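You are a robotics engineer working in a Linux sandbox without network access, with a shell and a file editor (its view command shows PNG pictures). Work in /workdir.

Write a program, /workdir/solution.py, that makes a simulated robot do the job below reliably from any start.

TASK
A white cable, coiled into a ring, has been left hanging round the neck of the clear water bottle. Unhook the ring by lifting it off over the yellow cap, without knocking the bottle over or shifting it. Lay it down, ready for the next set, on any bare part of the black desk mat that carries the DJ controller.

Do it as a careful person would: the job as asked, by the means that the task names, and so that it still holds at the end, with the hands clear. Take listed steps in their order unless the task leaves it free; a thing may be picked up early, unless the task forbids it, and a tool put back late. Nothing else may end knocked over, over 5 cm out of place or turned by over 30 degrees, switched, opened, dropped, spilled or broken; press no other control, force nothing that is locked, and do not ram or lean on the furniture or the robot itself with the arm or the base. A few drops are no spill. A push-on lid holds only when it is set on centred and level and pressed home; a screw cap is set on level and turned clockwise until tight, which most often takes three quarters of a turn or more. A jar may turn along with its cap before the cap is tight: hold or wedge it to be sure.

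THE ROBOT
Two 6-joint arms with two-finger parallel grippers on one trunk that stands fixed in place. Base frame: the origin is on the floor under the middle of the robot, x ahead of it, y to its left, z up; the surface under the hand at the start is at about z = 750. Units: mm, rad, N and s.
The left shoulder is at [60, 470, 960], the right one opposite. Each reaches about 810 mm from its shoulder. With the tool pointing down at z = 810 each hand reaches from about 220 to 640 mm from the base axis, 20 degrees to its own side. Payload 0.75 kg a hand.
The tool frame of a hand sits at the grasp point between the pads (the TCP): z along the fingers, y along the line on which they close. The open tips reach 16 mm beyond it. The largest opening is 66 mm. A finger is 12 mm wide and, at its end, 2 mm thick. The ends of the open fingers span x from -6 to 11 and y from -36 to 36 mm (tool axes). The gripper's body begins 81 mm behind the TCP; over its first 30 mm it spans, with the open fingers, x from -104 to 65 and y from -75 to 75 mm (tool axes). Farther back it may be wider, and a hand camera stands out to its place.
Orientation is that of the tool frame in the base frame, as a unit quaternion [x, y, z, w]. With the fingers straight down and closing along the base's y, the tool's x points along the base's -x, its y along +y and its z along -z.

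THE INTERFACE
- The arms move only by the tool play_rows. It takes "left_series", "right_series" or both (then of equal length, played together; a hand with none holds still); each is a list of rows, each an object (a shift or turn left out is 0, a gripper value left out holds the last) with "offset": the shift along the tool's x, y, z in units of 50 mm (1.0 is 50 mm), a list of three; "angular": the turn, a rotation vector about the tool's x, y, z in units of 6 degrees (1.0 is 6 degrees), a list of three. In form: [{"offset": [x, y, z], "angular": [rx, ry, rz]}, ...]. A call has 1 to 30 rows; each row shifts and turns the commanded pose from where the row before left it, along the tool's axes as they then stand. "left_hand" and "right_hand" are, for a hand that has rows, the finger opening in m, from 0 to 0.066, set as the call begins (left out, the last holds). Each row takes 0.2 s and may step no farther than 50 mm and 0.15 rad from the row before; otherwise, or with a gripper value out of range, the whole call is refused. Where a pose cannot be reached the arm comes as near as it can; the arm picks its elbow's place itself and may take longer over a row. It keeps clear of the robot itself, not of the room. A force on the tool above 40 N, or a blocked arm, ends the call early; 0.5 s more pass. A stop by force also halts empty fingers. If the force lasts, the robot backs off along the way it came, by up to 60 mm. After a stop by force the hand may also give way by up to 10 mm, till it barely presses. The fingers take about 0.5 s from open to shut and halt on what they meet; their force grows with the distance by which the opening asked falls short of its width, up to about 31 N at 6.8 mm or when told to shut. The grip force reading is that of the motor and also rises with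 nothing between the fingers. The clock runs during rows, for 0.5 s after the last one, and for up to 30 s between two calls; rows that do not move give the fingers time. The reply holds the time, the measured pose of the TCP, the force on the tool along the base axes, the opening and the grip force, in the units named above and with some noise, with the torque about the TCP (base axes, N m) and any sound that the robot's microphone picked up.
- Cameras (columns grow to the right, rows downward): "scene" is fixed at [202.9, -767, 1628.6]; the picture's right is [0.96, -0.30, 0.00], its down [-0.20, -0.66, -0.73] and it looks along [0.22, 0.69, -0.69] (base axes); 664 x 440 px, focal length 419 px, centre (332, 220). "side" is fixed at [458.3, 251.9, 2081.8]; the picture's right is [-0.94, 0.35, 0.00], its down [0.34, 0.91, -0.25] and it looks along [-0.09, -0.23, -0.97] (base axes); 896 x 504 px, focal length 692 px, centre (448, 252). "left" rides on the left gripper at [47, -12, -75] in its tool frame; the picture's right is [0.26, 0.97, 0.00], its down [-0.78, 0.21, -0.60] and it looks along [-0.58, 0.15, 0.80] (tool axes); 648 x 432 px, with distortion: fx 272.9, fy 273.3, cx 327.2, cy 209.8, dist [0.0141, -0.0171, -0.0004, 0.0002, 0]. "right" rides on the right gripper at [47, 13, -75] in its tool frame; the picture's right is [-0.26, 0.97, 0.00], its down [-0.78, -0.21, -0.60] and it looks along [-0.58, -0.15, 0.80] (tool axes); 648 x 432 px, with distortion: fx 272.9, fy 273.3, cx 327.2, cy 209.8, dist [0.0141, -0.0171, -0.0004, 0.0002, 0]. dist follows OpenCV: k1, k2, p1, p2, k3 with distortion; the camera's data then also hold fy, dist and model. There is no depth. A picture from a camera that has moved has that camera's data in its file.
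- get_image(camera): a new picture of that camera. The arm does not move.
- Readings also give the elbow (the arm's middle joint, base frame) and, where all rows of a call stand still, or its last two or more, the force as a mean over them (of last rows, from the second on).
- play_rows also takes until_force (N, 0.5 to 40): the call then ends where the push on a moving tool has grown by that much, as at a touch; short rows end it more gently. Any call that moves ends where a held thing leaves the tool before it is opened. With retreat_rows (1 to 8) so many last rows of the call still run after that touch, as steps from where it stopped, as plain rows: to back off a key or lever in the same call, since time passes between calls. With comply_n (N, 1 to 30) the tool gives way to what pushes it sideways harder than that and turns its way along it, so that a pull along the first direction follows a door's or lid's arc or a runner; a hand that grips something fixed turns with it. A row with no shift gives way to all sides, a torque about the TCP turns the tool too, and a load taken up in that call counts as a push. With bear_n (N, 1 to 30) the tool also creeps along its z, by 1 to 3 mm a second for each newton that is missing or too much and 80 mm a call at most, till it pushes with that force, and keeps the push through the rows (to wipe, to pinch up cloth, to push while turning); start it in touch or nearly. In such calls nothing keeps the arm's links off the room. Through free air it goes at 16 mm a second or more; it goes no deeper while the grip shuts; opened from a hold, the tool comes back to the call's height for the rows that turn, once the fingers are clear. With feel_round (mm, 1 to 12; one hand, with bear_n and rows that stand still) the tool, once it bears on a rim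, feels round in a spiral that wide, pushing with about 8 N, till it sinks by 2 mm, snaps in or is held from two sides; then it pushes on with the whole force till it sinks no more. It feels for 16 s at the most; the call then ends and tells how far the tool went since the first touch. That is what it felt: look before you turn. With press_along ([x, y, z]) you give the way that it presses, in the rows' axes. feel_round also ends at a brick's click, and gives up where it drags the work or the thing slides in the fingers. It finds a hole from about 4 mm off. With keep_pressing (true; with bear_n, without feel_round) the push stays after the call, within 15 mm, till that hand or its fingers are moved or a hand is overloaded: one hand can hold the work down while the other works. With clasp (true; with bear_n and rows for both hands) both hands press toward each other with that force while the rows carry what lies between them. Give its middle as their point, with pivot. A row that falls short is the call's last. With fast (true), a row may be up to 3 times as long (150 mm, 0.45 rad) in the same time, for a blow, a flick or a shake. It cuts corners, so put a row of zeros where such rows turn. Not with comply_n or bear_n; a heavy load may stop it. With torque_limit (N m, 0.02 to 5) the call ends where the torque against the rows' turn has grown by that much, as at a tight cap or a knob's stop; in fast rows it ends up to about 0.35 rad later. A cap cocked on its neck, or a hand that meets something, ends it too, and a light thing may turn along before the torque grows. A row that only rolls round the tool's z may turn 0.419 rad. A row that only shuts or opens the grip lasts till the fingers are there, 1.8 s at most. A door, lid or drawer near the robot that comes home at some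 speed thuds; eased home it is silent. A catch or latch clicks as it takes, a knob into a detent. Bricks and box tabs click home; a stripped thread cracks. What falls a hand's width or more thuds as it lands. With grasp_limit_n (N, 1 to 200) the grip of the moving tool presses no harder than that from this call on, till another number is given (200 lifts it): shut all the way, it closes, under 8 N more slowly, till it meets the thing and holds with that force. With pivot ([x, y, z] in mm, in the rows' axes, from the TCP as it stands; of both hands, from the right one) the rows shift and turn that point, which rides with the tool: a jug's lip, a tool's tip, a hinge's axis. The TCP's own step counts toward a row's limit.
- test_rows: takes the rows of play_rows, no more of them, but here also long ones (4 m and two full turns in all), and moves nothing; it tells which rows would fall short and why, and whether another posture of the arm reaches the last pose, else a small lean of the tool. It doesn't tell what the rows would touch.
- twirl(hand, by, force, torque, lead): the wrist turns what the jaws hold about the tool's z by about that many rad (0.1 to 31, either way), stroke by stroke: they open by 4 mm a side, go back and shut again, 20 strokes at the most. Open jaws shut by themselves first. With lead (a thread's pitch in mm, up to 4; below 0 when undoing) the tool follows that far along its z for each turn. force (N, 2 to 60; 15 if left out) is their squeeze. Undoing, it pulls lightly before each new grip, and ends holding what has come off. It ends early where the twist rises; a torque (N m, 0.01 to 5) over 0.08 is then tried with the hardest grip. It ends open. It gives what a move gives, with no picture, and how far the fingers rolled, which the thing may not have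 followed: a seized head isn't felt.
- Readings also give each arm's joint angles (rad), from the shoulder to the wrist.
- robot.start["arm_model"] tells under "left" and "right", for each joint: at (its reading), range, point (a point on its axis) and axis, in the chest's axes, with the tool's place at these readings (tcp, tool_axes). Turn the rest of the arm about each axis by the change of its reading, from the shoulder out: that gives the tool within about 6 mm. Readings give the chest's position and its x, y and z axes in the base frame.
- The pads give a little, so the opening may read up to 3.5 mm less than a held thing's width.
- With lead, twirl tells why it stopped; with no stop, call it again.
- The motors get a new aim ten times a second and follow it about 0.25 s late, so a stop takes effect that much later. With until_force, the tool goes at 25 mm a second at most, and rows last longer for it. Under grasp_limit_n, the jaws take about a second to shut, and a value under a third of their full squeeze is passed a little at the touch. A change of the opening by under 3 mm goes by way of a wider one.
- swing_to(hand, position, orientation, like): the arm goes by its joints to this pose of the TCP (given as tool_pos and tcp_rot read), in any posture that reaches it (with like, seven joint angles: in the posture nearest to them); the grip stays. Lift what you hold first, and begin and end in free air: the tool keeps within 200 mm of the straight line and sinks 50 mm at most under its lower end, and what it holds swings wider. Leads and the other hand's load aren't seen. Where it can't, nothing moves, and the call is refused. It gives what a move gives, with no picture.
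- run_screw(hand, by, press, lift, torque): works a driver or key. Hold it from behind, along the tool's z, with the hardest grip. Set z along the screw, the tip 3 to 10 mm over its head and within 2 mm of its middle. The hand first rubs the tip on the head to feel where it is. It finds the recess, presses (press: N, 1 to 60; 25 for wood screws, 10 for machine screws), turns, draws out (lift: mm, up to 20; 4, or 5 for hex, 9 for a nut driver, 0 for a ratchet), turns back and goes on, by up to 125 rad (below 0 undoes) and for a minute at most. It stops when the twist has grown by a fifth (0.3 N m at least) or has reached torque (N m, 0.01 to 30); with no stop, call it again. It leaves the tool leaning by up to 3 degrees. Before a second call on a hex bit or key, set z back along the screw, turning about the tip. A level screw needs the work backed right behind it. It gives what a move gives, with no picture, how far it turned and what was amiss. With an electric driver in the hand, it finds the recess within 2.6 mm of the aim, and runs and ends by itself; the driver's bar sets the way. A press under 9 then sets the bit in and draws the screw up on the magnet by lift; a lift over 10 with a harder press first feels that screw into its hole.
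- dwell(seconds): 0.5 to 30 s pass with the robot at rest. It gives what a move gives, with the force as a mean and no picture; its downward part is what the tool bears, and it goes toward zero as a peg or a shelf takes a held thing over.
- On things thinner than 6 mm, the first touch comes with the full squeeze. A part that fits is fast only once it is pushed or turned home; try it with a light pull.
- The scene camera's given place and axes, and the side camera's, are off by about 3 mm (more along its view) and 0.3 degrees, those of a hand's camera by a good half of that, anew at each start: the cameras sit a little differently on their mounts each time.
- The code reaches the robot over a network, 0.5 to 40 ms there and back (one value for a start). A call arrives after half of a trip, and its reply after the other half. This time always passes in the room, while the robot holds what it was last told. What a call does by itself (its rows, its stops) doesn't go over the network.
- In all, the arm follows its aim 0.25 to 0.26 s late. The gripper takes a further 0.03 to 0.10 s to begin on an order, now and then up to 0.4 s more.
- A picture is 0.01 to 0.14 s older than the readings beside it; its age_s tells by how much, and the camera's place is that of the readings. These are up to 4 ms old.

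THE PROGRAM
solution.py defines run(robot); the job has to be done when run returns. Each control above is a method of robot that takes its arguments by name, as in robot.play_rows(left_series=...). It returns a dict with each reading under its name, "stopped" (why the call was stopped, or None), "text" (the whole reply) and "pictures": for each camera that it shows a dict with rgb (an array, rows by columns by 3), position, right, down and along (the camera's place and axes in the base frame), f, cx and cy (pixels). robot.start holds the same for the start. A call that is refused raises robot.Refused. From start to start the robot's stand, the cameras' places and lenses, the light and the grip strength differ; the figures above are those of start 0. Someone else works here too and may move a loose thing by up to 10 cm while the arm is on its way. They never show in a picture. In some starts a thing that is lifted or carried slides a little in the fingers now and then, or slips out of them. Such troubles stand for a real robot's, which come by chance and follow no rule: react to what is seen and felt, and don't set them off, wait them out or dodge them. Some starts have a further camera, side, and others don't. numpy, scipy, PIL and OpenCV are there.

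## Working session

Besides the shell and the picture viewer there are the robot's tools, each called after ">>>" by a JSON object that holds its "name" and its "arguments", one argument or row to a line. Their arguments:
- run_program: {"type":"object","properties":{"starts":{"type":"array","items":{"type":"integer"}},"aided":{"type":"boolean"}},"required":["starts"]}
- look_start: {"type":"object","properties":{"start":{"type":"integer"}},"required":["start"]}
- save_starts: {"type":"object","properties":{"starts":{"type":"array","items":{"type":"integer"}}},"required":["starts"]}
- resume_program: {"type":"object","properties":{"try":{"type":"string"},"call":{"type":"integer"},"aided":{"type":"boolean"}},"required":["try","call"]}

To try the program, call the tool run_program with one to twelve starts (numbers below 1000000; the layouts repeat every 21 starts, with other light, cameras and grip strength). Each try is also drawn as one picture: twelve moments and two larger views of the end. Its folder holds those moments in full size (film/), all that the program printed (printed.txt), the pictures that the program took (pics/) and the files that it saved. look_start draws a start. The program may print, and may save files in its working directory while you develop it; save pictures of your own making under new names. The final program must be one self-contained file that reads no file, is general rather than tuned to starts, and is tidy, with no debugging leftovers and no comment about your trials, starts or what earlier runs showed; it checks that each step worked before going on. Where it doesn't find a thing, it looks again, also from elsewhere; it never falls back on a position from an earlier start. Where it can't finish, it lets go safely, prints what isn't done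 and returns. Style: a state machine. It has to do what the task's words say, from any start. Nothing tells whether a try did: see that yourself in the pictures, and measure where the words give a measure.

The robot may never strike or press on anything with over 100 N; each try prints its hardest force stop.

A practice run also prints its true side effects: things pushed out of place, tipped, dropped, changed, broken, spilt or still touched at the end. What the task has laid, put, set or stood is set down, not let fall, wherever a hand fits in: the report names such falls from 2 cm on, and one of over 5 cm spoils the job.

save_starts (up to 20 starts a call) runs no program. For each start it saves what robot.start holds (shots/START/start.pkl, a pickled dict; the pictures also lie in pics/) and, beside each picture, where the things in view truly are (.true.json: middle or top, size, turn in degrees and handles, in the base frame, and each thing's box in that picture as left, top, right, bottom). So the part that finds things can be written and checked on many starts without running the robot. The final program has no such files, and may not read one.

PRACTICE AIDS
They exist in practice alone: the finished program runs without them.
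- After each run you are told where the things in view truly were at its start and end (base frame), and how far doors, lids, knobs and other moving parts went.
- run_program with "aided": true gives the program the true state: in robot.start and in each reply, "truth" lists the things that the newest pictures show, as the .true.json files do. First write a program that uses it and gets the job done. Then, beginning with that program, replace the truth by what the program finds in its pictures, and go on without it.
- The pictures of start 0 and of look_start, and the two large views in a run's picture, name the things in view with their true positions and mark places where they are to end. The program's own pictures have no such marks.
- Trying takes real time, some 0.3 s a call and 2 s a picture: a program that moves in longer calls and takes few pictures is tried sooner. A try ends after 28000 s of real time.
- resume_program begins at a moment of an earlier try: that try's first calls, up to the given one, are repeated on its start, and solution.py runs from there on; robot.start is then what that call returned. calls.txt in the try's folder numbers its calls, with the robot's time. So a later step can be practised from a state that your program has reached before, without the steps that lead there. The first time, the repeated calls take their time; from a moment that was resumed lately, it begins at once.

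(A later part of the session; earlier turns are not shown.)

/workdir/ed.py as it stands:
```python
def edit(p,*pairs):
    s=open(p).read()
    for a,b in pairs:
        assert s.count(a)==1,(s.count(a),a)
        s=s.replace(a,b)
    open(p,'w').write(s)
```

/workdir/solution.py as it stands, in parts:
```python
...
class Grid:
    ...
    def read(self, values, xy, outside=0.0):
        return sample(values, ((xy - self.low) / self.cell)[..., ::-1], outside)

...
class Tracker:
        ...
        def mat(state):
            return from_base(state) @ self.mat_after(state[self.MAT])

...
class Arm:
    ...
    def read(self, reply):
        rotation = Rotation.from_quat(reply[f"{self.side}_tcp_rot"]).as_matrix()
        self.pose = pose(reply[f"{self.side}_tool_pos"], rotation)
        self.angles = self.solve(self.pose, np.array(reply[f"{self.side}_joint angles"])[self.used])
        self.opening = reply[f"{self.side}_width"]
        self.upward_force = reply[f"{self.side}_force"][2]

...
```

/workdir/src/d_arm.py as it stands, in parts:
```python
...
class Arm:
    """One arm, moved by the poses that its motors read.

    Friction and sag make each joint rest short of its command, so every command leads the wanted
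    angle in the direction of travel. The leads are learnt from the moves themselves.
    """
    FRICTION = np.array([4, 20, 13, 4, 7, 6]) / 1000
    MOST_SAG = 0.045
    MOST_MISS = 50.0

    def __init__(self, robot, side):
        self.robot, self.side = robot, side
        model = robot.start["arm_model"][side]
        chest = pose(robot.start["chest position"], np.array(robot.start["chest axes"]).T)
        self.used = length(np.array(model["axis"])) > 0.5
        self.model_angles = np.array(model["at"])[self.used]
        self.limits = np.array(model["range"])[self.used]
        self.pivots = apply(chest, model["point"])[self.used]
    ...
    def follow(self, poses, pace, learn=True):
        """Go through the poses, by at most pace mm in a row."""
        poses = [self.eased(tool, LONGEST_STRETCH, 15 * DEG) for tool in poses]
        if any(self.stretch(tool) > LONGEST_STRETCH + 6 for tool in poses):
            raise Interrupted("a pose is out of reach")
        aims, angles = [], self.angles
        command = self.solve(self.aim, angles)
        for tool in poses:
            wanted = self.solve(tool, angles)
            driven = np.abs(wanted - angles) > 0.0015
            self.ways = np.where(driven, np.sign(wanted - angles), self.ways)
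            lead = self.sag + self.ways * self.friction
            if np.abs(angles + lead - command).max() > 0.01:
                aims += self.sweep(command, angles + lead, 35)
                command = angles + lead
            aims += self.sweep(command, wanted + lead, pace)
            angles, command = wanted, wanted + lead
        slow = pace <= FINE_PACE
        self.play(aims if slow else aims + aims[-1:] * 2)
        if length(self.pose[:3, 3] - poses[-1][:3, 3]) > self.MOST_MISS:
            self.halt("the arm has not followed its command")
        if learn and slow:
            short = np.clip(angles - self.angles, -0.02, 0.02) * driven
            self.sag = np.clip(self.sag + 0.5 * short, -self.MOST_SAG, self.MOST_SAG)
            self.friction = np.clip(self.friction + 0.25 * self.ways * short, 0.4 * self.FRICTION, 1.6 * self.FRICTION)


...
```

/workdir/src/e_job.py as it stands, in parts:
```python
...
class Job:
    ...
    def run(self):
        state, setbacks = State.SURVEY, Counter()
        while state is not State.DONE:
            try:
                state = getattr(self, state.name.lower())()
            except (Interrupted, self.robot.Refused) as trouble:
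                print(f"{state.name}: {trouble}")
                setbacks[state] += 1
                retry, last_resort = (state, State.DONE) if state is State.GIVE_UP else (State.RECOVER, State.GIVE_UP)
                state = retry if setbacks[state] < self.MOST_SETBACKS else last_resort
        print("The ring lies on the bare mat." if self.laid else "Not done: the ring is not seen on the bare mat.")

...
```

>>> {"name": "run_program", "arguments": {
  "starts": [33,34,35,36,37,38],
  "aided": true
}}

```text
start 33: the program ran to its end; ended at 156 s after 118 calls; force stops 0; side effects: none; picture: runs/019_start33/film.png
truly, at the start (base frame, mm): coiled cable middle [443.0, 200.0, 906.0], turned 1.0 degrees; desk mat middle [414.0, -187.0, 751.0], turned -90.0 degrees; lid middle [420.0, 200.0, 960.0], turned -90.0 degrees; water bottle middle [420.0, 200.0, 856.0], turned -90.0 degrees; left filter knob middle [355.0, -166.0, 794.0], turned to -0.0 degrees (shut -140.0, open 140.0); left channel fader middle [335.0, -167.0, 792.0], slid to 36.0 (shut 0.0, open 36.0); main level knob middle [333.0, -192.0, 793.0], turned to 50.0 degrees (shut -140.0, open 140.0); crossfader middle [281.0, -171.0, 792.0], slid to 0.8 (shut 0.0, open 42.0); left bass knob middle [378.0, -166.0, 794.0], turned to -0.0 degrees (shut -140.0, open 140.0); left deck fourth pad middle [318.0, -138.0, 787.0], slid to -0.0 (shut 0.0, open 2.0); left deck third pad middle [318.0, -119.0, 787.0], slid to -0.0 (shut 0.0, open 2.0); headphone level knob middle [376.0, -192.0, 793.0], turned to -0.0 degrees (shut -140.0, open 140.0); left beat key middle [284.0, -134.0, 787.0], slid to -0.0 (shut 0.0, open 2.0); left listen key middle [355.0, -183.0, 787.0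], slid to -0.0 (shut 0.0, open 2.0); right channel fader middle [335.0, -216.0, 792.0], slid to 36.0 (shut 0.0, open 36.0); right filter knob middle [355.0, -218.0, 794.0], turned to -0.0 degrees (shut -140.0, open 140.0)
truly, at the end (base frame, mm): coiled cable middle [364.0, 12.0, 760.0], turned 0.0 degrees; desk mat middle [415.0, -187.0, 751.0], turned -90.0 degrees; lid middle [420.0, 200.0, 960.0], turned -90.0 degrees; water bottle middle [420.0, 200.0, 856.0], turned -90.0 degrees; speaker power key middle [349.0, -676.0, 817.0], slid to -0.0 (shut 0.0, open 2.0); speaker pairing key middle [358.0, -663.0, 817.0], slid to -0.0 (shut 0.0, open 2.0); speaker volume up key middle [368.0, -651.0, 817.0], slid to -0.0 (shut 0.0, open 2.0); speaker volume down key middle [377.0, -638.0, 817.0], slid to -0.0 (shut 0.0, open 2.0); eighth sample pad middle [235.0, -606.0, 774.0], slid to -0.0 (shut 0.0, open 2.0); pad controller tap key middle [224.0, -634.0, 773.0], slid to -0.0 (shut 0.0, open 2.0); pad controller shift key middle [210.0, -624.0, 773.0], slid to -0.0 (shut 0.0, open 2.0); pad controller mute key middle [237.0, -644.0, 773.0], slid to -0.0 (shut 0.0, open 2.0); fourth sample pad middle [260.0, -625.0, 774.0], slid to -0.0 (shut 0.0, open 2.0); loop length knob middle [269.0, -669.0, 779.0], turned to 0.0 degrees (shut -140.0, open 140.0); pad controller stop key middle [250.0, -654.0, 773.0], slid to -0.0 (shut 0.0, open 2.0); seventh sample pad middle [255.0, -580.0, 774.0], slid to -0.0 (shut 0.0, open 2.0)
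truly, parts that move: left filter knob turns from -140 (shut) to 140 (open) degrees: -0 at the start, -0 to -0 on the way, -0 at the end; left channel fader slides from 0 (shut) to 36 (open) mm: 36 at the start, 36 to 36 on the way, 36 at the end; main level knob turns from -140 (shut) to 140 (open) degrees: 50 at the start, 50 to 50 on the way, 50 at the end; crossfader slides from 0 (shut) to 42 (open) mm: 0.8 at the start, 0.8 to 0.8 on the way, 0.8 at the end; left bass knob turns from -140 (shut) to 140 (open) degrees: -0 at the start, -0 to -0 on the way, -0 at the end; left deck fourth pad slides from 0 (shut) to 2 (open) mm: -0 at the start, -0 to -0 on the way, -0 at the end; left deck third pad slides from 0 (shut) to 2 (open) mm: -0 at the start, -0 to -0 on the way, -0 at the end; headphone level knob turns from -140 (shut) to 140 (open) degrees: -0 at the start, -0 to -0 on the way, -0 at the end
FAULT ['drop,unhook,4']
UNHOOK: injected: the held thing left the tool
The ring lies on the bare mat.

start 34: the program ran to its end; ended at 95 s after 75 calls; force stops 0; side effects: none; picture: runs/019_start34/film.png
truly, at the start (base frame, mm): coiled cable middle [393.0, 100.0, 906.0], turned 1.0 degrees; desk mat middle [364.0, -287.0, 751.0], turned -90.0 degrees; lid middle [370.0, 100.0, 960.0], turned -90.0 degrees; water bottle middle [370.0, 100.0, 856.0], turned -90.0 degrees; left tempo fader middle [252.0, -158.0, 791.0], slid to 18.0 (shut 0.0, open 36.0); browse knob middle [368.0, -293.0, 794.0], turned to -0.0 degrees (shut 0.0, open 360.0); left treble knob middle [350.0, -267.0, 794.0], turned to -0.0 degrees (shut -140.0, open 140.0); right treble knob middle [350.0, -319.0, 794.0], turned to -0.0 degrees (shut -140.0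, open 140.0); left gain knob middle [373.0, -267.0, 794.0], turned to 40.0 degrees (shut -140.0, open 140.0); right gain knob middle [372.0, -319.0, 794.0], turned to 40.0 degrees (shut -140.0, open 140.0); headphone level knob middle [326.0, -292.0, 793.0], turned to -0.0 degrees (shut -140.0, open 140.0); left bass knob middle [328.0, -266.0, 794.0], turned to -0.0 degrees (shut -140.0, open 140.0); right bass knob middle [327.0, -318.0, 794.0], turned to -0.0 degrees (shut -140.0, open 140.0); left filter knob middle [305.0, -266.0, 794.0], turned to -0.0 degrees (shut -140.0, open 140.0); right filter knob middle [305.0, -318.0, 794.0], turned to -0.0 degrees (shut -140.0, open 140.0); left load key middle [347.0, -286.0, 787.0], slid to -0.0 (shut 0.0, open 2.0)
truly, at the end (base frame, mm): coiled cable middle [297.0, -72.0, 760.0], turned 2.0 degrees; desk mat middle [364.0, -287.0, 751.0], turned -90.0 degrees; lid middle [370.0, 100.0, 960.0], turned -90.0 degrees; water bottle middle [370.0, 100.0, 856.0], turned -90.0 degrees; slim mixer right fader middle [263.0, -536.0, 792.0], slid to 4.1 (shut 0.0, open 42.0); slim mixer crossfader middle [238.0, -524.0, 792.0], slid to 36.0 (shut 0.0, open 36.0); fifth sample pad middle [245.0, -629.0, 774.0], slid to -0.0 (shut 0.0, open 2.0); speaker volume down key middle [327.0, -738.0, 817.0], slid to -0.0 (shut 0.0, open 2.0); sixth sample pad middle [225.0, -655.0, 774.0], slid to -0.0 (shut 0.0, open 2.0); fourth bank key middle [255.0, -600.0, 773.0], slid to -0.0 (shut 0.0, open 2.0); speaker volume up key middle [317.0, -751.0, 817.0], slid to -0.0 (shut 0.0, open 2.0); third bank key middle [268.0, -610.0, 773.0], slid to -0.0 (shut 0.0, open 2.0); first sample pad middle [269.0, -647.0, 774.0], slid to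 -0.0 (shut 0.0, open 2.0); second sample pad middle [249.0, -673.0, 774.0], slid to -0.0 (shut 0.0, open 2.0); second bank key middle [282.0, -620.0, 774.0], slid to -0.0 (shut 0.0, open 2.0); speaker pairing key middle [308.0, -763.0, 817.0], slid to -0.0 (shut 0.0, open 2.0)
truly, parts that move: left tempo fader slides from 0 (shut) to 36 (open) mm: 18 at the start, 18 to 18 on the way, 18 at the end; browse knob turns from 0 (shut) to 360 (open) degrees: -0 at the start, -0 to -0 on the way, -0 at the end; left treble knob turns from -140 (shut) to 140 (open) degrees: -0 at the start, -0 to -0 on the way, 0 at the end; right treble knob turns from -140 (shut) to 140 (open) degrees: -0 at the start, -0 to -0 on the way, -0 at the end; left gain knob turns from -140 (shut) to 140 (open) degrees: 40 at the start, 40 to 40 on the way, 40 at the end; right gain knob turns from -140 (shut) to 140 (open) degrees: 40 at the start, 40 to 40 on the way, 40 at the end; headphone level knob turns from -140 (shut) to 140 (open) degrees: -0 at the start, -0 to -0 on the way, -0 at the end; left bass knob turns from -140 (shut) to 140 (open) degrees: -0 at the start, -0 to -0 on the way, 0 at the end
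FAULT ['loose,unhook,3,3']
The ring lies on the bare mat.

start 35: the program ran to its end; ended at 97 s after 74 calls; force stops 0; side effects: none; picture: runs/019_start35/film.png
truly, at the start (base frame, mm): coiled cable middle [393.0, 150.0, 906.0], turned 1.0 degrees; desk mat middle [364.0, -237.0, 751.0], turned -90.0 degrees; lid middle [370.0, 150.0, 960.0], turned -90.0 degrees; water bottle middle [370.0, 150.0, 856.0], turned -90.0 degrees; left filter knob middle [305.0, -216.0, 794.0], turned to -0.0 degrees (shut -140.0, open 140.0); left bass knob middle [328.0, -216.0, 794.0], turned to -0.0 degrees (shut -140.0, open 140.0); left channel fader middle [285.0, -217.0, 792.0], slid to 36.0 (shut 0.0, open 36.0); main level knob middle [283.0, -242.0, 793.0], turned to 50.0 degrees (shut -140.0, open 140.0); left jog wheel middle [329.0, -152.0, 793.0], turned to -0.0 degrees (shut 0.0, open 360.0); left treble knob middle [350.0, -217.0, 794.0], turned to -0.0 degrees (shut -140.0, open 140.0); headphone level knob middle [326.0, -242.0, 793.0], turned to -0.0 degrees (shut -140.0, open 140.0); left deck fourth pad middle [268.0, -188.0, 787.0], slid to -0.0 (shut 0.0, open 2.0); left deck third pad middle [268.0, -169.0, 787.0], slid to -0.0 (shut 0.0, open 2.0); left listen key middle [305.0, -233.0, 787.0], slid to -0.0 (shut 0.0, open 2.0); right filter knob middle [305.0, -268.0, 794.0], turned to -0.0 degrees (shut -140.0, open 140.0); left gain knob middle [373.0, -217.0, 794.0], turned to 40.0 degrees (shut -140.0, open 140.0)
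truly, at the end (base frame, mm): coiled cable middle [317.0, -28.0, 760.0], turned 2.0 degrees; desk mat middle [365.0, -237.0, 751.0], turned -90.0 degrees; lid middle [370.0, 150.0, 960.0], turned -90.0 degrees; water bottle middle [370.0, 150.0, 856.0], turned -90.0 degrees; speaker volume down key middle [327.0, -688.0, 817.0], slid to -0.0 (shut 0.0, open 2.0); speaker volume up key middle [318.0, -701.0, 817.0], slid to -0.0 (shut 0.0, open 2.0); speaker pairing key middle [308.0, -713.0, 817.0], slid to -0.0 (shut 0.0, open 2.0); speaker power key middle [299.0, -726.0, 817.0], slid to -0.0 (shut 0.0, open 2.0); sixth sample pad middle [225.0, -605.0, 774.0], slid to -0.0 (shut 0.0, open 2.0); second sample pad middle [249.0, -623.0, 774.0], slid to -0.0 (shut 0.0, open 2.0); seventh sample pad middle [205.0, -630.0, 774.0], slid to -0.0 (shut 0.0, open 2.0); third sample pad middle [229.0, -649.0, 774.0], slid to -0.0 (shut 0.0, open 2.0); fifth sample pad middle [245.0, -579.0, 774.0], slid to -0.0 (shut 0.0, open 2.0); first sample pad middle [269.0, -597.0, 774.0], slid to -0.0 (shut 0.0, open 2.0); roll mode key middle [273.0, -641.0, 774.0], slid to -0.0 (shut 0.0, open 2.0); eighth sample pad middle [185.0, -656.0, 774.0], slid to -0.0 (shut 0.0, open 2.0)
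truly, parts that move: left filter knob turns from -140 (shut) to 140 (open) degrees: -0 at the start, -0 to -0 on the way, 0 at the end; left bass knob turns from -140 (shut) to 140 (open) degrees: -0 at the start, -0 to -0 on the way, 0 at the end; left channel fader slides from 0 (shut) to 36 (open) mm: 36 at the start, 36 to 36 on the way, 36 at the end; main level knob turns from -140 (shut) to 140 (open) degrees: 50 at the start, 50 to 50 on the way, 50 at the end; left jog wheel turns from 0 (shut) to 360 (open) degrees: -0 at the start, -0 to -0 on the way, 0 at the end; left treble knob turns from -140 (shut) to 140 (open) degrees: -0 at the start, -0 to -0 on the way, 0 at the end; headphone level knob turns from -140 (shut) to 140 (open) degrees: -0 at the start, -0 to -0 on the way, -0 at the end; left deck fourth pad slides from 0 (shut) to 2 (open) mm: -0 at the start, -0 to -0 on the way, -0 at the end
FAULT ['stop,unhook,2', 'noside']
UNHOOK: injected stop: stopped in row 1 (left hand): the force on the tool changed by as much as was asked; the commanded pose now lies on the row's line, as far along as the tool got
The ring lies on the bare mat.

start 36: the program ran to its end; ended at 134 s after 93 calls; force stops 0; side effects: none; picture: runs/019_start36/film.png
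truly, at the start (base frame, mm): coiled cable middle [443.0, 200.0, 906.0], turned 1.0 degrees; desk mat middle [414.0, -187.0, 751.0], turned -90.0 degrees; lid middle [420.0, 200.0, 960.0], turned -90.0 degrees; water bottle middle [420.0, 200.0, 856.0], turned -90.0 degrees; main level knob middle [333.0, -192.0, 793.0], turned to 50.0 degrees (shut -140.0, open 140.0); left channel fader middle [335.0, -167.0, 792.0], slid to 36.0 (shut 0.0, open 36.0); left filter knob middle [355.0, -166.0, 794.0], turned to -0.0 degrees (shut -140.0, open 140.0); crossfader middle [281.0, -171.0, 792.0], slid to 0.8 (shut 0.0, open 42.0); right channel fader middle [335.0, -216.0, 792.0], slid to 36.0 (shut 0.0, open 36.0); left bass knob middle [378.0, -166.0, 794.0], turned to -0.0 degrees (shut -140.0, open 140.0); right filter knob middle [355.0, -218.0, 794.0], turned to -0.0 degrees (shut -140.0, open 140.0); left deck fourth pad middle [318.0, -138.0, 787.0], slid to -0.0 (shut 0.0, open 2.0); headphone level knob middle [376.0, -192.0, 793.0], turned to -0.0 degrees (shut -140.0, open 140.0); left listen key middle [355.0, -183.0, 787.0], slid to -0.0 (shut 0.0, open 2.0); left beat key middle [284.0, -134.0, 787.0], slid to -0.0 (shut 0.0, open 2.0); left deck third pad middle [318.0, -119.0, 787.0], slid to -0.0 (shut 0.0, open 2.0)
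truly, at the end (base frame, mm): coiled cable middle [366.0, 20.0, 760.0], turned 1.0 degrees; desk mat middle [414.0, -187.0, 751.0], turned -90.0 degrees; lid middle [420.0, 200.0, 960.0], turned -90.0 degrees; water bottle middle [420.0, 200.0, 856.0], turned -90.0 degrees; speaker power key middle [349.0, -676.0, 817.0], slid to -0.0 (shut 0.0, open 2.0); speaker pairing key middle [358.0, -663.0, 817.0], slid to -0.0 (shut 0.0, open 2.0); speaker volume up key middle [367.0, -651.0, 817.0], slid to -0.0 (shut 0.0, open 2.0); speaker volume down key middle [377.0, -638.0, 817.0], slid to -0.0 (shut 0.0, open 2.0); eighth sample pad middle [235.0, -606.0, 774.0], slid to -0.0 (shut 0.0, open 2.0); pad controller tap key middle [223.0, -634.0, 773.0], slid to -0.0 (shut 0.0, open 2.0); pad controller shift key middle [210.0, -624.0, 773.0], slid to -0.0 (shut 0.0, open 2.0); fourth sample pad middle [259.0, -625.0, 774.0], slid to -0.0 (shut 0.0, open 2.0); pad controller mute key middle [237.0, -644.0, 773.0], slid to -0.0 (shut 0.0, open 2.0); loop length knob middle [269.0, -669.0, 779.0], turned to 0.0 degrees (shut -140.0, open 140.0); seventh sample pad middle [255.0, -580.0, 774.0], slid to -0.0 (shut 0.0, open 2.0); pad controller stop key middle [250.0, -654.0, 773.0], slid to -0.0 (shut 0.0, open 2.0)
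truly, parts that move: main level knob turns from -140 (shut) to 140 (open) degrees: 50 at the start, 50 to 50 on the way, 50 at the end; left channel fader slides from 0 (shut) to 36 (open) mm: 36 at the start, 36 to 36 on the way, 36 at the end; left filter knob turns from -140 (shut) to 140 (open) degrees: -0 at the start, -0 to -0 on the way, 0 at the end; crossfader slides from 0 (shut) to 42 (open) mm: 0.8 at the start, 0.8 to 0.8 on the way, 0.8 at the end; right channel fader slides from 0 (shut) to 36 (open) mm: 36 at the start, 36 to 36 on the way, 36 at the end; left bass knob turns from -140 (shut) to 140 (open) degrees: -0 at the start, -0 to -0 on the way, 0 at the end; right filter knob turns from -140 (shut) to 140 (open) degrees: -0 at the start, -0 to -0 on the way, -0 at the end; left deck fourth pad slides from 0 (shut) to 2 (open) mm: -0 at the start, -0 to -0 on the way, -0 at the end
FAULT ['moved,approach,2,40,-50']
APPROACH: the ring is not seen where it was
The ring lies on the bare mat.

start 37: the program ran to its end; ended at 249 s after 175 calls; force stops 0; side effects: none; picture: runs/019_start37/film.png
truly, at the start (base frame, mm): coiled cable middle [393.0, 100.0, 906.0], turned 1.0 degrees; desk mat middle [364.0, -287.0, 751.0], turned -90.0 degrees; lid middle [370.0, 100.0, 960.0], turned -90.0 degrees; water bottle middle [370.0, 100.0, 856.0], turned -90.0 degrees; left tempo fader middle [252.0, -158.0, 791.0], slid to 18.0 (shut 0.0, open 36.0); left filter knob middle [305.0, -266.0, 794.0], turned to -0.0 degrees (shut -140.0, open 140.0); left bass knob middle [328.0, -266.0, 794.0], turned to -0.0 degrees (shut -140.0, open 140.0); headphone level knob middle [326.0, -292.0, 793.0], turned to -0.0 degrees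 (shut -140.0, open 140.0); main level knob middle [283.0, -292.0, 793.0], turned to 50.0 degrees (shut -140.0, open 140.0); right filter knob middle [305.0, -318.0, 794.0], turned to -0.0 degrees (shut -140.0, open 140.0); right bass knob middle [327.0, -318.0, 794.0], turned to -0.0 degrees (shut -140.0, open 140.0); left treble knob middle [350.0, -267.0, 794.0], turned to -0.0 degrees (shut -140.0, open 140.0); left channel fader middle [285.0, -267.0, 792.0], slid to 36.0 (shut 0.0, open 36.0); left deck first pad middle [269.0, -180.0, 787.0], slid to -0.0 (shut 0.0, open 2.0); right treble knob middle [350.0, -319.0, 794.0], turned to -0.0 degrees (shut -140.0, open 140.0); right channel fader middle [285.0, -316.0, 792.0], slid to 36.0 (shut 0.0, open 36.0)
truly, at the end (base frame, mm): coiled cable middle [289.0, -74.0, 760.0], turned 3.0 degrees; desk mat middle [365.0, -287.0, 751.0], turned -90.0 degrees; lid middle [370.0, 100.0, 960.0], turned -90.0 degrees; water bottle middle [370.0, 100.0, 856.0], turned -90.0 degrees; slim mixer right fader middle [263.0, -536.0, 792.0], slid to 4.1 (shut 0.0, open 42.0); slim mixer crossfader middle [239.0, -524.0, 792.0], slid to 36.0 (shut 0.0, open 36.0); speaker volume down key middle [327.0, -738.0, 817.0], slid to -0.0 (shut 0.0, open 2.0); fifth sample pad middle [245.0, -629.0, 774.0], slid to -0.0 (shut 0.0, open 2.0); fourth bank key middle [255.0, -600.0, 773.0], slid to -0.0 (shut 0.0, open 2.0); third bank key middle [269.0, -610.0, 773.0], slid to -0.0 (shut 0.0, open 2.0); sixth sample pad middle [225.0, -655.0, 774.0], slid to -0.0 (shut 0.0, open 2.0); speaker volume up key middle [318.0, -751.0, 817.0], slid to -0.0 (shut 0.0, open 2.0); first sample pad middle [269.0, -647.0, 774.0], slid to -0.0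 (shut 0.0, open 2.0); second bank key middle [282.0, -620.0, 774.0], slid to -0.0 (shut 0.0, open 2.0); second sample pad middle [249.0, -673.0, 774.0], slid to -0.0 (shut 0.0, open 2.0); speaker pairing key middle [308.0, -763.0, 817.0], slid to -0.0 (shut 0.0, open 2.0)
truly, parts that move: left tempo fader slides from 0 (shut) to 36 (open) mm: 18 at the start, 18 to 18 on the way, 18 at the end; left filter knob turns from -140 (shut) to 140 (open) degrees: -0 at the start, -0 to -0 on the way, -0 at the end; left bass knob turns from -140 (shut) to 140 (open) degrees: -0 at the start, -0 to -0 on the way, -0 at the end; headphone level knob turns from -140 (shut) to 140 (open) degrees: -0 at the start, -0 to -0 on the way, -0 at the end; main level knob turns from -140 (shut) to 140 (open) degrees: 50 at the start, 50 to 50 on the way, 50 at the end; right filter knob turns from -140 (shut) to 140 (open) degrees: -0 at the start, -0 to -0 on the way, -0 at the end; right bass knob turns from -140 (shut) to 140 (open) degrees: -0 at the start, -0 to -0 on the way, -0 at the end; left treble knob turns from -140 (shut) to 140 (open) degrees: -0 at the start, -0 to -0 on the way, -0 at the end
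FAULT ['missgrasp', 'drop,lay,1']
GRASP: the fingers have not caught the ring
LAY: injected: the held thing left the tool
The ring lies on the bare mat.

start 38: the program ran to its end; ended at 99 s after 72 calls; force stops 0; side effects: none; picture: runs/019_start38/film.png
truly, at the start (base frame, mm): coiled cable middle [393.0, 150.0, 906.0], turned 1.0 degrees; desk mat middle [364.0, -237.0, 751.0], turned -90.0 degrees; lid middle [370.0, 150.0, 960.0], turned -90.0 degrees; water bottle middle [370.0, 150.0, 856.0], turned -90.0 degrees; browse knob middle [368.0, -243.0, 794.0], turned to -0.0 degrees (shut 0.0, open 360.0); left treble knob middle [350.0, -217.0, 794.0], turned to -0.0 degrees (shut -140.0, open 140.0); left gain knob middle [373.0, -217.0, 794.0], turned to 40.0 degrees (shut -140.0, open 140.0); left bass knob middle [328.0, -216.0, 794.0], turned to -0.0 degrees (shut -140.0, open 140.0); headphone level knob middle [326.0, -242.0, 793.0], turned to -0.0 degrees (shut -140.0, open 140.0); right treble knob middle [350.0, -269.0, 794.0], turned to -0.0 degrees (shut -140.0, open 140.0); right gain knob middle [372.0, -269.0, 794.0], turned to 40.0 degrees (shut -140.0, open 140.0); right bass knob middle [327.0, -268.0, 794.0], turned to -0.0 degrees (shut -140.0, open 140.0); left filter knob middle [305.0, -216.0, 794.0], turned to -0.0 degrees (shut -140.0, open 140.0); left load key middle [347.0, -236.0, 787.0], slid to -0.0 (shut 0.0, open 2.0); right filter knob middle [305.0, -268.0, 794.0], turned to -0.0 degrees (shut -140.0, open 140.0); right load key middle [347.0, -250.0, 787.0], slid to -0.0 (shut 0.0, open 2.0)
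truly, at the end (base frame, mm): coiled cable middle [314.0, -34.0, 760.0], turned 2.0 degrees; desk mat middle [364.0, -237.0, 751.0], turned -90.0 degrees; speaker volume up key middle [317.0, -701.0, 817.0], slid to -0.0 (shut 0.0, open 2.0); speaker volume down key middle [327.0, -688.0, 817.0], slid to -0.0 (shut 0.0, open 2.0); speaker pairing key middle [308.0, -713.0, 817.0], slid to -0.0 (shut 0.0, open 2.0); speaker power key middle [299.0, -726.0, 817.0], slid to -0.0 (shut 0.0, open 2.0); sixth sample pad middle [225.0, -605.0, 774.0], slid to -0.0 (shut 0.0, open 2.0); seventh sample pad middle [205.0, -630.0, 774.0], slid to -0.0 (shut 0.0, open 2.0); second sample pad middle [249.0, -623.0, 774.0], slid to -0.0 (shut 0.0, open 2.0); third sample pad middle [229.0, -649.0, 774.0], slid to -0.0 (shut 0.0, open 2.0); fifth sample pad middle [245.0, -579.0, 774.0], slid to -0.0 (shut 0.0, open 2.0); eighth sample pad middle [185.0, -656.0, 774.0], slid to -0.0 (shut 0.0, open 2.0); first sample pad middle [269.0, -597.0, 774.0], slid to -0.0 (shut 0.0, open 2.0); fourth sample pad middle [209.0, -675.0, 774.0], slid to -0.0 (shut 0.0, open 2.0); roll mode key middle [273.0, -642.0, 774.0], slid to -0.0 (shut 0.0, open 2.0); cues mode key middle [253.0, -667.0, 774.0], slid to -0.0 (shut 0.0, open 2.0)
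truly, parts that move: browse knob turns from 0 (shut) to 360 (open) degrees: -0 at the start, -0 to -0 on the way, -0 at the end; left treble knob turns from -140 (shut) to 140 (open) degrees: -0 at the start, -0 to -0 on the way, -0 at the end; left gain knob turns from -140 (shut) to 140 (open) degrees: 40 at the start, 40 to 40 on the way, 40 at the end; left bass knob turns from -140 (shut) to 140 (open) degrees: -0 at the start, -0 to -0 on the way, -0 at the end; headphone level knob turns from -140 (shut) to 140 (open) degrees: -0 at the start, -0 to -0 on the way, -0 at the end; right treble knob turns from -140 (shut) to 140 (open) degrees: -0 at the start, -0 to -0 on the way, -0 at the end; right gain knob turns from -140 (shut) to 140 (open) degrees: 40 at the start, 40 to 40 on the way, 40 at the end; right bass knob turns from -140 (shut) to 140 (open) degrees: -0 at the start, -0 to -0 on the way, -0 at the end
FAULT ['stop,lay,1', 'setbacks,1']
LAY: injected stop: stopped in row 1 (left hand): the force on the tool changed by as much as was asked; the commanded pose now lies on the row's line, as far along as the tool got
Not done: the ring is not laid on the bare mat.
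```

```bash
cd /workdir && python - <<'E'
from ed import edit
edit('src/e_job.py',
('''        print("The ring lies on the bare mat." if self.laid else "Not done: the ring is not laid on the bare mat.")''',
 '''        print("The ring lies on the bare mat." if self.laid else "Not done: the ring is not seen on the bare mat.")'''))
edit('src/d_arm.py',("poses[-1][:3, 3]) > 35:","poses[-1][:3, 3]) > self.MOST_MISS:"),("    MOST_SAG = 0.045\n","    MOST_SAG = 0.045\n    MOST_MISS = 50.0\n"))
E
./mk.sh final && rm -rf src_v4 && cp -r src src_v4 && grep -n -i -E "truth|open\(|pickle|debug|trial|start [0-9]|layout|print\(" solution.py; awk 'length>120' solution.py; sed -n '1,72p' solution.py; sed -n '/^class Job/,/def lock_on/p;/def travel/,/def overhead/p' solution.py
```

```text
1293 solution.py
842:                print(f"{state.name}: {trouble}")
846:        print("The ring lies on the bare mat." if self.laid else "Not done: the ring is not seen on the bare mat.")
1266:            print("The bottle is not seen where it stood.")
"""Unhook a coiled cable from the neck of a bottle and lay it on the bare desk mat.

Lengths are in mm and angles in rad. A pose is a 4 x 4 matrix, in the base frame unless its
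name says otherwise.
"""
import copy
from collections import Counter
from dataclasses import dataclass
from enum import Enum, auto
from itertools import chain, count as count_from
from typing import Callable

import cv2
import numpy as np
from scipy.spatial.transform import Rotation

DEG = np.pi / 180
X, Y, Z = np.eye(3)

# The things. The ring's frame lies in the middle of its coil, with x toward the plugs.
DESK_Z = 750.0
MAT_Z = 753.0
MAT_SIZE = np.array([330.0, 574.0])
FLOORS = (MAT_Z, MAT_Z + 40.0)  # where a fallen ring may lie: on the desk or mat, or on a low device
STRAY_RADIUS = 260.0  # how far from where it was lost a ring is sought
CAP_TOP_Z = DESK_Z + 216.0
CAP_RADIUS = 15.3
CAP_HEIGHT = 19.6
BOTTLE_PROFILE = [(-216.0, 33.0), (-75.0, 33.0), (-30.0, 17.0), (0.0, 16.0)]  # (z from top, radius)
COIL_INNER = 26.1
COIL_OUTER = 35.8
COIL_RADIUS = (COIL_INNER + COIL_OUTER) / 2
COIL_HALF_HEIGHT = 4.3
PLUG_BOXES = [((52.4, 75.2), (5.1, 18.1), (-5.7, -2.1)), ((52.3, 76.0), (-17.2, -8.4), (-5.3, -4.2))]
PLUG_EXTENT = ((52.0, 88.0), (-17.5, 18.5), (-7.5, -1.0))
RING_BOX = ((-36.0, 88.0), (-36.0, 36.0), (-7.5, 4.5))
PLUG_MIDDLE = np.array([63.0, 0.5, -4.3])
HANG_OFFSET = np.array([4.0, 0.0, -53.0])  # from the top of the cap to a ring that hangs on the neck
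HANG_DROOP = 14.5 * DEG
LYING_HEIGHT = 7.0
FLAT_SLANT = 15 * DEG  # up to which a lying ring counts as flat
STEEPEST_SLANT = 30 * DEG  # of a ring that is to pass over the cap

# The hand.
FULL_OPENING = 66.0
TIP_LENGTH = 16.0
PINCH_POINT = np.array([3.0, 0.0, 7.0])  # in the tool's frame
WRIST_LENGTH = 200.0
FINGERS_DOWN = np.diag([-1.0, 1.0, -1.0])
EASY_STRETCH = 555.0  # from the shoulder to the wrist
LONGEST_STRETCH = 594.0
PARKING = np.array([230.0, 620.0, 1070.0])
LOOKOUTS = [(x, y) for x in (330, 520) for y in (150, -50, 350, -200, 550)]
HOVER = 65.0
BERTH = 25.0  # that the hand gives the bottle in passing
SAFE_Z = CAP_TOP_Z + HOVER
CRUISE_Z = DESK_Z + 170.0  # at which the hand clears everything near it but the bottle
FINE_PACE = 12.0  # mm in a row

# The least scores at which a thing counts as seen.
MAT_MATCH = 0.3
CAP_MATCH = 0.15
CAP_FIT = 0.1
CAP_FIRST_FIT = 0.2
COIL_MATCH = 0.3
RING_MATCH = 0.25
RING_FIT = 0.2  # for a ring that is being followed
HANGING_FIT = 0.33  # for one that is sought on the neck
LYING_FIT = 0.42  # for one that is sought on the desk


# ---------------------------------------------------------------- geometry
class Job:
    """Each state is a method of the same name that gives the next state."""
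    MOST_SETBACKS = 4  # in any one state
    YAWS = np.arange(0, 360, 6) * DEG

    def __init__(self, robot):
        self.robot = robot
        self.arm, self.other_arm = Arm(robot, "left"), Arm(robot, "right")
        self.fixed_cameras = [name for name in robot.start["pictures"] if name not in ("left", "right")]
        self.tracker = Tracker(self.arm.pose, View(robot.start["pictures"]["left"]).pose)
        self.views = []
        self.margins = np.zeros(ON_MAT.shape, np.float32)
        self.grip = None
        self.spot = None  # where the ring is to lie, in the mat's frame
        self.lost_at = None  # where the ring was when it was last followed
        self.set_down = False  # whether the ring last left the fingers by being set down
        self.laid = False  # whether it has been seen to lie on the bare mat

    def run(self):
        state, setbacks = State.SURVEY, Counter()
        while state is not State.DONE:
            try:
                state = getattr(self, state.name.lower())()
            except (Interrupted, self.robot.Refused) as trouble:
                print(f"{state.name}: {trouble}")
                setbacks[state] += 1
                retry, last_resort = (state, State.DONE) if state is State.GIVE_UP else (State.RECOVER, State.GIVE_UP)
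                state = retry if setbacks[state] < self.MOST_SETBACKS else last_resort
        print("The ring lies on the bare mat." if self.laid else "Not done: the ring is not seen on the bare mat.")

    # ---- seeing

    def picture(self, camera):
        return View(self.robot.get_image(camera=camera)["pictures"][camera])

    def hand_view(self):
        view = self.picture("left")
        self.tracker.adopt(view, self.arm.opening)
        return view

    def view_from(self, tool):
        """Go to a pose and take a picture there; also gives how well the known things fit it."""
        self.travel(tool)
        view = self.hand_view()
        return view, self.tracker.update(view)

    def lock_on(self, view, pose_lists, least_fit, restart=lambda tracker, ring: None):
    def travel(self, goal):
        """Go to a pose, as high over the direct way as it takes to keep clear of the bottle and the rest."""
        tracker, arm = self.tracker, self.arm
        end = arm.solve(arm.eased(tracker.as_read(goal), LONGEST_STRETCH, 15 * DEG), arm.angles)
        count = int(max(length(goal[:3, 3] - tracker.hand[:3, 3]) / 25, np.abs(end - arm.angles).max() / 0.2)) + 2
        poses = [nudged(arm.forward(angles)[0], tracker.error) for angles in np.linspace(arm.angles, end, count)]
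        margins = np.minimum(self.room(poses[0]) + 10 * np.arange(count), self.room(goal) + 10 * np.arange(count)[::-1])
        lifts = np.array([self.lift_for(tool, min(margin, BERTH) - 1) for tool, margin in zip(poses, margins)])
        places, direct = np.array(poses)[:, :2, 3], np.array(poses)[:, 2, 3]
        ramps = np.minimum(*(direct[i] + 2 * length(places - places[i]) for i in (0, -1))).clip(max=CRUISE_Z)
        needed = (direct + lifts) * (lifts > 0)
        heights = np.maximum.reduce([direct, ramps, needed, np.r_[needed[1:], 0], np.r_[0, needed[:-1]]])
        heights = np.minimum(np.maximum.accumulate(heights), np.maximum.accumulate(heights[::-1])[::-1])
        self.move([shifted(tool, up * Z) for tool, up in zip(poses, heights - direct)] + [goal], 28)

    def overhead(self, point, level):
```

```bash
cd /workdir && wc -l solution.py && python3 -c "import ast;ast.parse(open('solution.py').read())" && sed -n 1,330p solution.py
```

```text
1293 solution.py
"""Unhook a coiled cable from the neck of a bottle and lay it on the bare desk mat.

Lengths are in mm and angles in rad. A pose is a 4 x 4 matrix, in the base frame unless its
name says otherwise.
"""
import copy
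from collections import Counter
from dataclasses import dataclass
from enum import Enum, auto
from itertools import chain, count as count_from
from typing import Callable

import cv2
import numpy as np
from scipy.spatial.transform import Rotation

DEG = np.pi / 180
X, Y, Z = np.eye(3)

# The things. The ring's frame lies in the middle of its coil, with x toward the plugs.
DESK_Z = 750.0
MAT_Z = 753.0
MAT_SIZE = np.array([330.0, 574.0])
FLOORS = (MAT_Z, MAT_Z + 40.0)  # where a fallen ring may lie: on the desk or mat, or on a low device
STRAY_RADIUS = 260.0  # how far from where it was lost a ring is sought
CAP_TOP_Z = DESK_Z + 216.0
CAP_RADIUS = 15.3
CAP_HEIGHT = 19.6
BOTTLE_PROFILE = [(-216.0, 33.0), (-75.0, 33.0), (-30.0, 17.0), (0.0, 16.0)]  # (z from top, radius)
COIL_INNER = 26.1
COIL_OUTER = 35.8
COIL_RADIUS = (COIL_INNER + COIL_OUTER) / 2
COIL_HALF_HEIGHT = 4.3
PLUG_BOXES = [((52.4, 75.2), (5.1, 18.1), (-5.7, -2.1)), ((52.3, 76.0), (-17.2, -8.4), (-5.3, -4.2))]
PLUG_EXTENT = ((52.0, 88.0), (-17.5, 18.5), (-7.5, -1.0))
RING_BOX = ((-36.0, 88.0), (-36.0, 36.0), (-7.5, 4.5))
PLUG_MIDDLE = np.array([63.0, 0.5, -4.3])
HANG_OFFSET = np.array([4.0, 0.0, -53.0])  # from the top of the cap to a ring that hangs on the neck
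HANG_DROOP = 14.5 * DEG
LYING_HEIGHT = 7.0
FLAT_SLANT = 15 * DEG  # up to which a lying ring counts as flat
STEEPEST_SLANT = 30 * DEG  # of a ring that is to pass over the cap

# The hand.
FULL_OPENING = 66.0
TIP_LENGTH = 16.0
PINCH_POINT = np.array([3.0, 0.0, 7.0])  # in the tool's frame
WRIST_LENGTH = 200.0
FINGERS_DOWN = np.diag([-1.0, 1.0, -1.0])
EASY_STRETCH = 555.0  # from the shoulder to the wrist
LONGEST_STRETCH = 594.0
PARKING = np.array([230.0, 620.0, 1070.0])
LOOKOUTS = [(x, y) for x in (330, 520) for y in (150, -50, 350, -200, 550)]
HOVER = 65.0
BERTH = 25.0  # that the hand gives the bottle in passing
SAFE_Z = CAP_TOP_Z + HOVER
CRUISE_Z = DESK_Z + 170.0  # at which the hand clears everything near it but the bottle
FINE_PACE = 12.0  # mm in a row

# The least scores at which a thing counts as seen.
MAT_MATCH = 0.3
CAP_MATCH = 0.15
CAP_FIT = 0.1
CAP_FIRST_FIT = 0.2
COIL_MATCH = 0.3
RING_MATCH = 0.25
RING_FIT = 0.2  # for a ring that is being followed
HANGING_FIT = 0.33  # for one that is sought on the neck
LYING_FIT = 0.42  # for one that is sought on the desk


# ---------------------------------------------------------------- geometry

def turn(vector):
    return cv2.Rodrigues(np.asarray(vector, float))[0]


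def pose(position=(0, 0, 0), rotation=np.eye(3)):
    matrix = np.eye(4)
    matrix[:3, :3], matrix[:3, 3] = rotation, position
    return matrix


def apply(frame, points):
    return np.asarray(points) @ frame[:3, :3].T + frame[:3, 3]


def inverse(frame):
    return pose(-frame[:3, 3] @ frame[:3, :3], frame[:3, :3].T)


def nudged(frame, step):
    """The frame shifted by step[:3] and turned about its own origin by step[3:]."""
    return pose(frame[:3, 3] + step[:3], turn(step[3:]) @ frame[:3, :3])


def shifted(frame, shift):
    return pose(frame[:3, 3] + shift, frame[:3, :3])


def step_between(start, end):
    spin = Rotation.from_matrix(end[:3, :3] @ start[:3, :3].T).as_rotvec()
    return np.r_[end[:3, 3] - start[:3, 3], spin]


def heading(frame):
    return np.arctan2(frame[1, 0], frame[0, 0])


def upside(frame):
    """1 if the frame's z points up, else -1."""
    return 1 if frame[2, 2] > 0 else -1


def slant(frame):
    return np.arccos(min(abs(frame[2, 2]), 1.0))


def length(vectors):
    return np.linalg.norm(vectors, axis=-1)


def circle(radius, count):
    angles = np.linspace(0, 2 * np.pi, count, endpoint=False)
    return radius * np.c_[np.cos(angles), np.sin(angles), np.zeros(count)]


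def box(xs, ys, zs):
    return np.array([(x, y, z) for x in xs for y in ys for z in zs], float)


def coil_pieces(count=24):
    half, flat = COIL_HALF_HEIGHT, 1.0
    section = [(r, z) for r in (COIL_INNER, COIL_OUTER) for z in (-flat, flat)]
    section += [(r, z) for r in (COIL_RADIUS - flat, COIL_RADIUS + flat) for z in (-half, half)]
    cuts = np.stack([circle(r, count) + z * Z for r, z in section], axis=1)
    return [np.vstack([cuts[i - 1], cuts[i]]) for i in range(count)]


# Shapes are lists of convex pieces, each given by its corners.
CAP_SHAPE = [np.vstack([circle(CAP_RADIUS, 32), circle(CAP_RADIUS, 32) - CAP_HEIGHT * Z])]
RING_SHAPE = coil_pieces() + [box(*sides) for sides in PLUG_BOXES]
RING_POINTS = np.vstack([circle(COIL_OUTER, 16) + s * COIL_HALF_HEIGHT * Z for s in (-1, 1)] + [box(*PLUG_EXTENT)])
# The mat's side toward the robot is left out: it can't be told from the desk's edge.
MAT_BORDER = np.array([(-1, 1, 0), (1, 1, 0), (1, -1, 0), (-1, -1, 0)]) * np.r_[MAT_SIZE / 2, 0]


def finger_shape(opening, reach):
    """The two wedge-shaped fingers in the tool's frame, from their tips back by reach."""
    tip = box((-1.1, 8.6), (0, 1.5), [15.0])
    root = tip + reach * box((-0.2, 0.235), (0, 0.33), [-1.0])
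    return [(np.vstack([tip, root]) + opening / 2 * Y) * (1, side, 1) for side in (-1, 1)]


def spun(yaw, side):
    """A turn about z; side is -1 to turn the thing upside down as well, else 1."""
    return turn(yaw * Z) @ np.diag([1, side, side])


def hanging_ring(cap, yaw, side):
    """Pose of a ring on the bottle's neck."""
    swing = turn(yaw * Z)
    return pose(cap + swing @ HANG_OFFSET, swing @ turn(HANG_DROOP * Y) @ spun(0, side))


def lying_ring(place, floor, yaw, side):
    """Pose of a ring that lies flat at the height floor."""
    return pose((*place[:2], floor + LYING_HEIGHT), spun(yaw, side))


def levelled(ring):
    return pose(ring[:3, 3], spun(heading(ring), upside(ring)))


def pivoted(hand, ring, degrees):
    """Poses that a ring, given in the tool's frame, takes as it pivots between the pads by up to so many degrees."""
    angles = np.arange(-degrees, degrees + 1, 4) * DEG
    return [hand @ pose(PINCH_POINT, turn(angle * Y)) @ pose(-PINCH_POINT) @ ring for angle in angles]


# ---------------------------------------------------------------- pictures

def disc(radius):
    size = 2 * max(int(round(radius)), 1) + 1
    return cv2.getStructuringElement(cv2.MORPH_ELLIPSE, (size, size))


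def blurred(image, sigma):
    return cv2.GaussianBlur(image, (0, 0), sigma)


def sample(image, pixels, outside=None):
    pixels = pixels.astype(np.float32)
    border = cv2.BORDER_REPLICATE if outside is None else cv2.BORDER_CONSTANT
    return cv2.remap(image, pixels[..., 0], pixels[..., 1], cv2.INTER_LINEAR,
                     borderMode=border, borderValue=outside or 0)


def outward(along):
    """Unit normals of the edges of an outline that runs clockwise in the picture."""
    return along[:, ::-1] * (1, -1) / np.maximum(length(along), 1e-6)[:, None]


class Grid:
    """Square cells on a level plane; rows run along x and columns along y."""

    def __init__(self, low, high, cell):
        self.low, self.cell = np.array(low, float), cell
        xs, ys = (np.arange(a, b, cell) for a, b in zip(low, high))
        self.xy = np.stack(np.meshgrid(xs, ys, indexing="ij"), axis=-1).astype(float)

    def at(self, height):
        return np.dstack([self.xy, np.full(self.xy.shape[:2], height)])

    def read(self, values, xy, outside=0.0):
        return sample(values, ((xy - self.low) / self.cell)[..., ::-1], outside)

    def peaks(self, score, least, count):
        """The places of the best separate maxima."""
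        score, found = score.copy(), []
        while len(found) < count and score.max() > least:
            found.append(self.xy[np.unravel_index(score.argmax(), score.shape)])
            score[length(self.xy - found[-1]) < 60] = 0
        return found

    def peak_near(self, score, place, least):
        return self.peaks(score * (length(self.xy - place) < 140), least, 1)


class View:
    """A picture with its camera, and the colour measures that tell the things apart."""

    def __init__(self, picture):
        axes = np.array([picture[name] for name in ("right", "down", "along")], float).T
        self.pose = pose(picture["position"], Rotation.from_matrix(axes).as_matrix())
        self.focal = np.array([picture["f"], picture.get("fy", picture["f"])])
        self.centre = np.array([picture["cx"], picture["cy"]])
        self.lens = picture.get("dist", np.zeros(5))
        levels = np.log(blurred(picture["rgb"].astype(np.float32), 0.7) + 10)
        red, green, blue = np.moveaxis(levels, -1, 0)
        self.light = (red + green) / 2
        self.yellow = green - blue
        self.orange = np.maximum(red - green - 0.3, 0)
        self.white = blue - np.maximum(red - blue - 0.05, 0)
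        self.hidden = np.zeros(red.shape, np.uint8)

    def pixels(self, points):
        """Pixels of points given in the camera's frame."""
        ray = points[..., :2] / np.maximum(points[..., 2:], 1.0)
        square = np.minimum((ray ** 2).sum(axis=-1, keepdims=True), 3.0)
        return ray * (1 + self.lens[0] * square + self.lens[1] * square ** 2) * self.focal + self.centre

    def mask(self, shape, place, grow=0):
        """The pixels that a shape covers; place is its pose in the camera's frame."""
        covered = np.zeros_like(self.hidden)
        for piece in shape:
            corners = np.clip(self.pixels(apply(place, piece)), -3000, 3000)
            hull = cv2.convexHull(np.round(corners * 16).astype(np.int32))
            cv2.fillConvexPoly(covered, hull, 1, cv2.LINE_8, 4)
        return cv2.dilate(covered, disc(grow)) if grow else covered

    def shows(self, pixels, hidden):
        """Which of the pixels lie in the picture and are not hidden."""
        pixels = np.round(pixels).astype(int)
        shown = np.all((pixels > 3) & (pixels < np.array(hidden.shape[::-1]) - 4), axis=1)
        shown[shown] = hidden[pixels[shown, 1], pixels[shown, 0]] == 0
        return shown

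    def outline(self, shape, place, hidden, spacing=3.0):
        """The visible points of a shape's outline, and their outward normals in the picture."""
        hulls = []
        for piece in shape:
            corners = self.pixels(apply(place, piece)).astype(np.float32)
            hulls.append(piece[cv2.convexHull(corners, returnPoints=False).ravel()])
        starts, ends = np.vstack(hulls), np.vstack([np.roll(hull, -1, axis=0) for hull in hulls])
        along = self.pixels(apply(place, ends)) - self.pixels(apply(place, starts))
        spans = np.clip(length(along), 1e-6, 300)
        reached = np.cumsum(spans)
        marks = np.arange(spacing / 2, reached[-1], spacing)
        edge = np.searchsorted(reached, marks)
        points = ends[edge] + ((reached[edge] - marks) / spans[edge])[:, None] * (starts - ends)[edge]
        normals = outward(along[edge])
        shown = self.shows(self.pixels(apply(place, points)) + 2 * normals, hidden | self.mask(shape, place))
        return points[shown], normals[shown]

    def border(self, corners, place, hidden, spacing=12.0):
        """Like outline, for a long border line that runs clockwise as seen from above."""
        lines = [np.linspace(a, b, int(length(b - a) / spacing)) for a, b in zip(corners, corners[1:])]
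        points, onward = np.vstack([line[:-1] for line in lines]), np.vstack([line[1:] for line in lines])
        spots = apply(place, points)
        normals = outward(self.pixels(apply(place, onward)) - self.pixels(spots))
        shown = (spots[:, 2] > 0.55 * length(spots)) & self.shows(self.pixels(spots), hidden)
        return points[shown], normals[shown]

    def at(self, measure, points):
        """A measure of the picture at a grid of points in the room, and which of them are seen."""
        pixels = self.pixels(apply(inverse(self.pose), points))
        return sample(measure, pixels), sample(self.hidden, pixels, outside=1) == 0


def edge_offsets(measure, pixels, normals, spread, contrast):
    """How far outward the measure falls off at each outline point, and how sure that is (0 to 1)."""
    offsets = np.arange(-4 * round(spread) - 10, 4 * round(spread) + 11) / 2
    profile = sample(measure, pixels[:, None] + normals[:, None] * offsets[:, None])
    fall = np.maximum(profile[:, :-4] - profile[:, 4:], 0) / contrast
    offsets = offsets[2:-2]
    best = (fall ** 4 * np.exp(-0.5 * (offsets / spread) ** 2)).argmax(axis=1)
    near = fall ** 4 * (np.abs(offsets - offsets[best, None]) <= 2)
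    offset = near @ offsets / (near.sum(axis=1) + 1e-9)
    strength = fall[np.arange(len(best)), best] ** 2
    return offset, strength / (1 + strength) / (1 + (offset / spread) ** 2)


@dataclass
class Figure:
    """Something whose edges are sought in a picture."""
    trace: Callable  # its place in the camera's frame -> outline points and normals
    place: Callable  # the unknowns -> its place in the camera's frame
    measure: np.ndarray  # higher on the thing than beside it
    contrast: float
    spread: float  # how many pixels off it may be at first
    weight: float


def fit_figures(view, figures, covariance, start, rounds=10):
    """Gauss-Newton fit of the figures to their edges, for unknowns with zero mean and this covariance.

    Gives the unknowns, their new covariance and for each figure the share of its outline found.
    """
    prior = np.linalg.inv(covariance)
```

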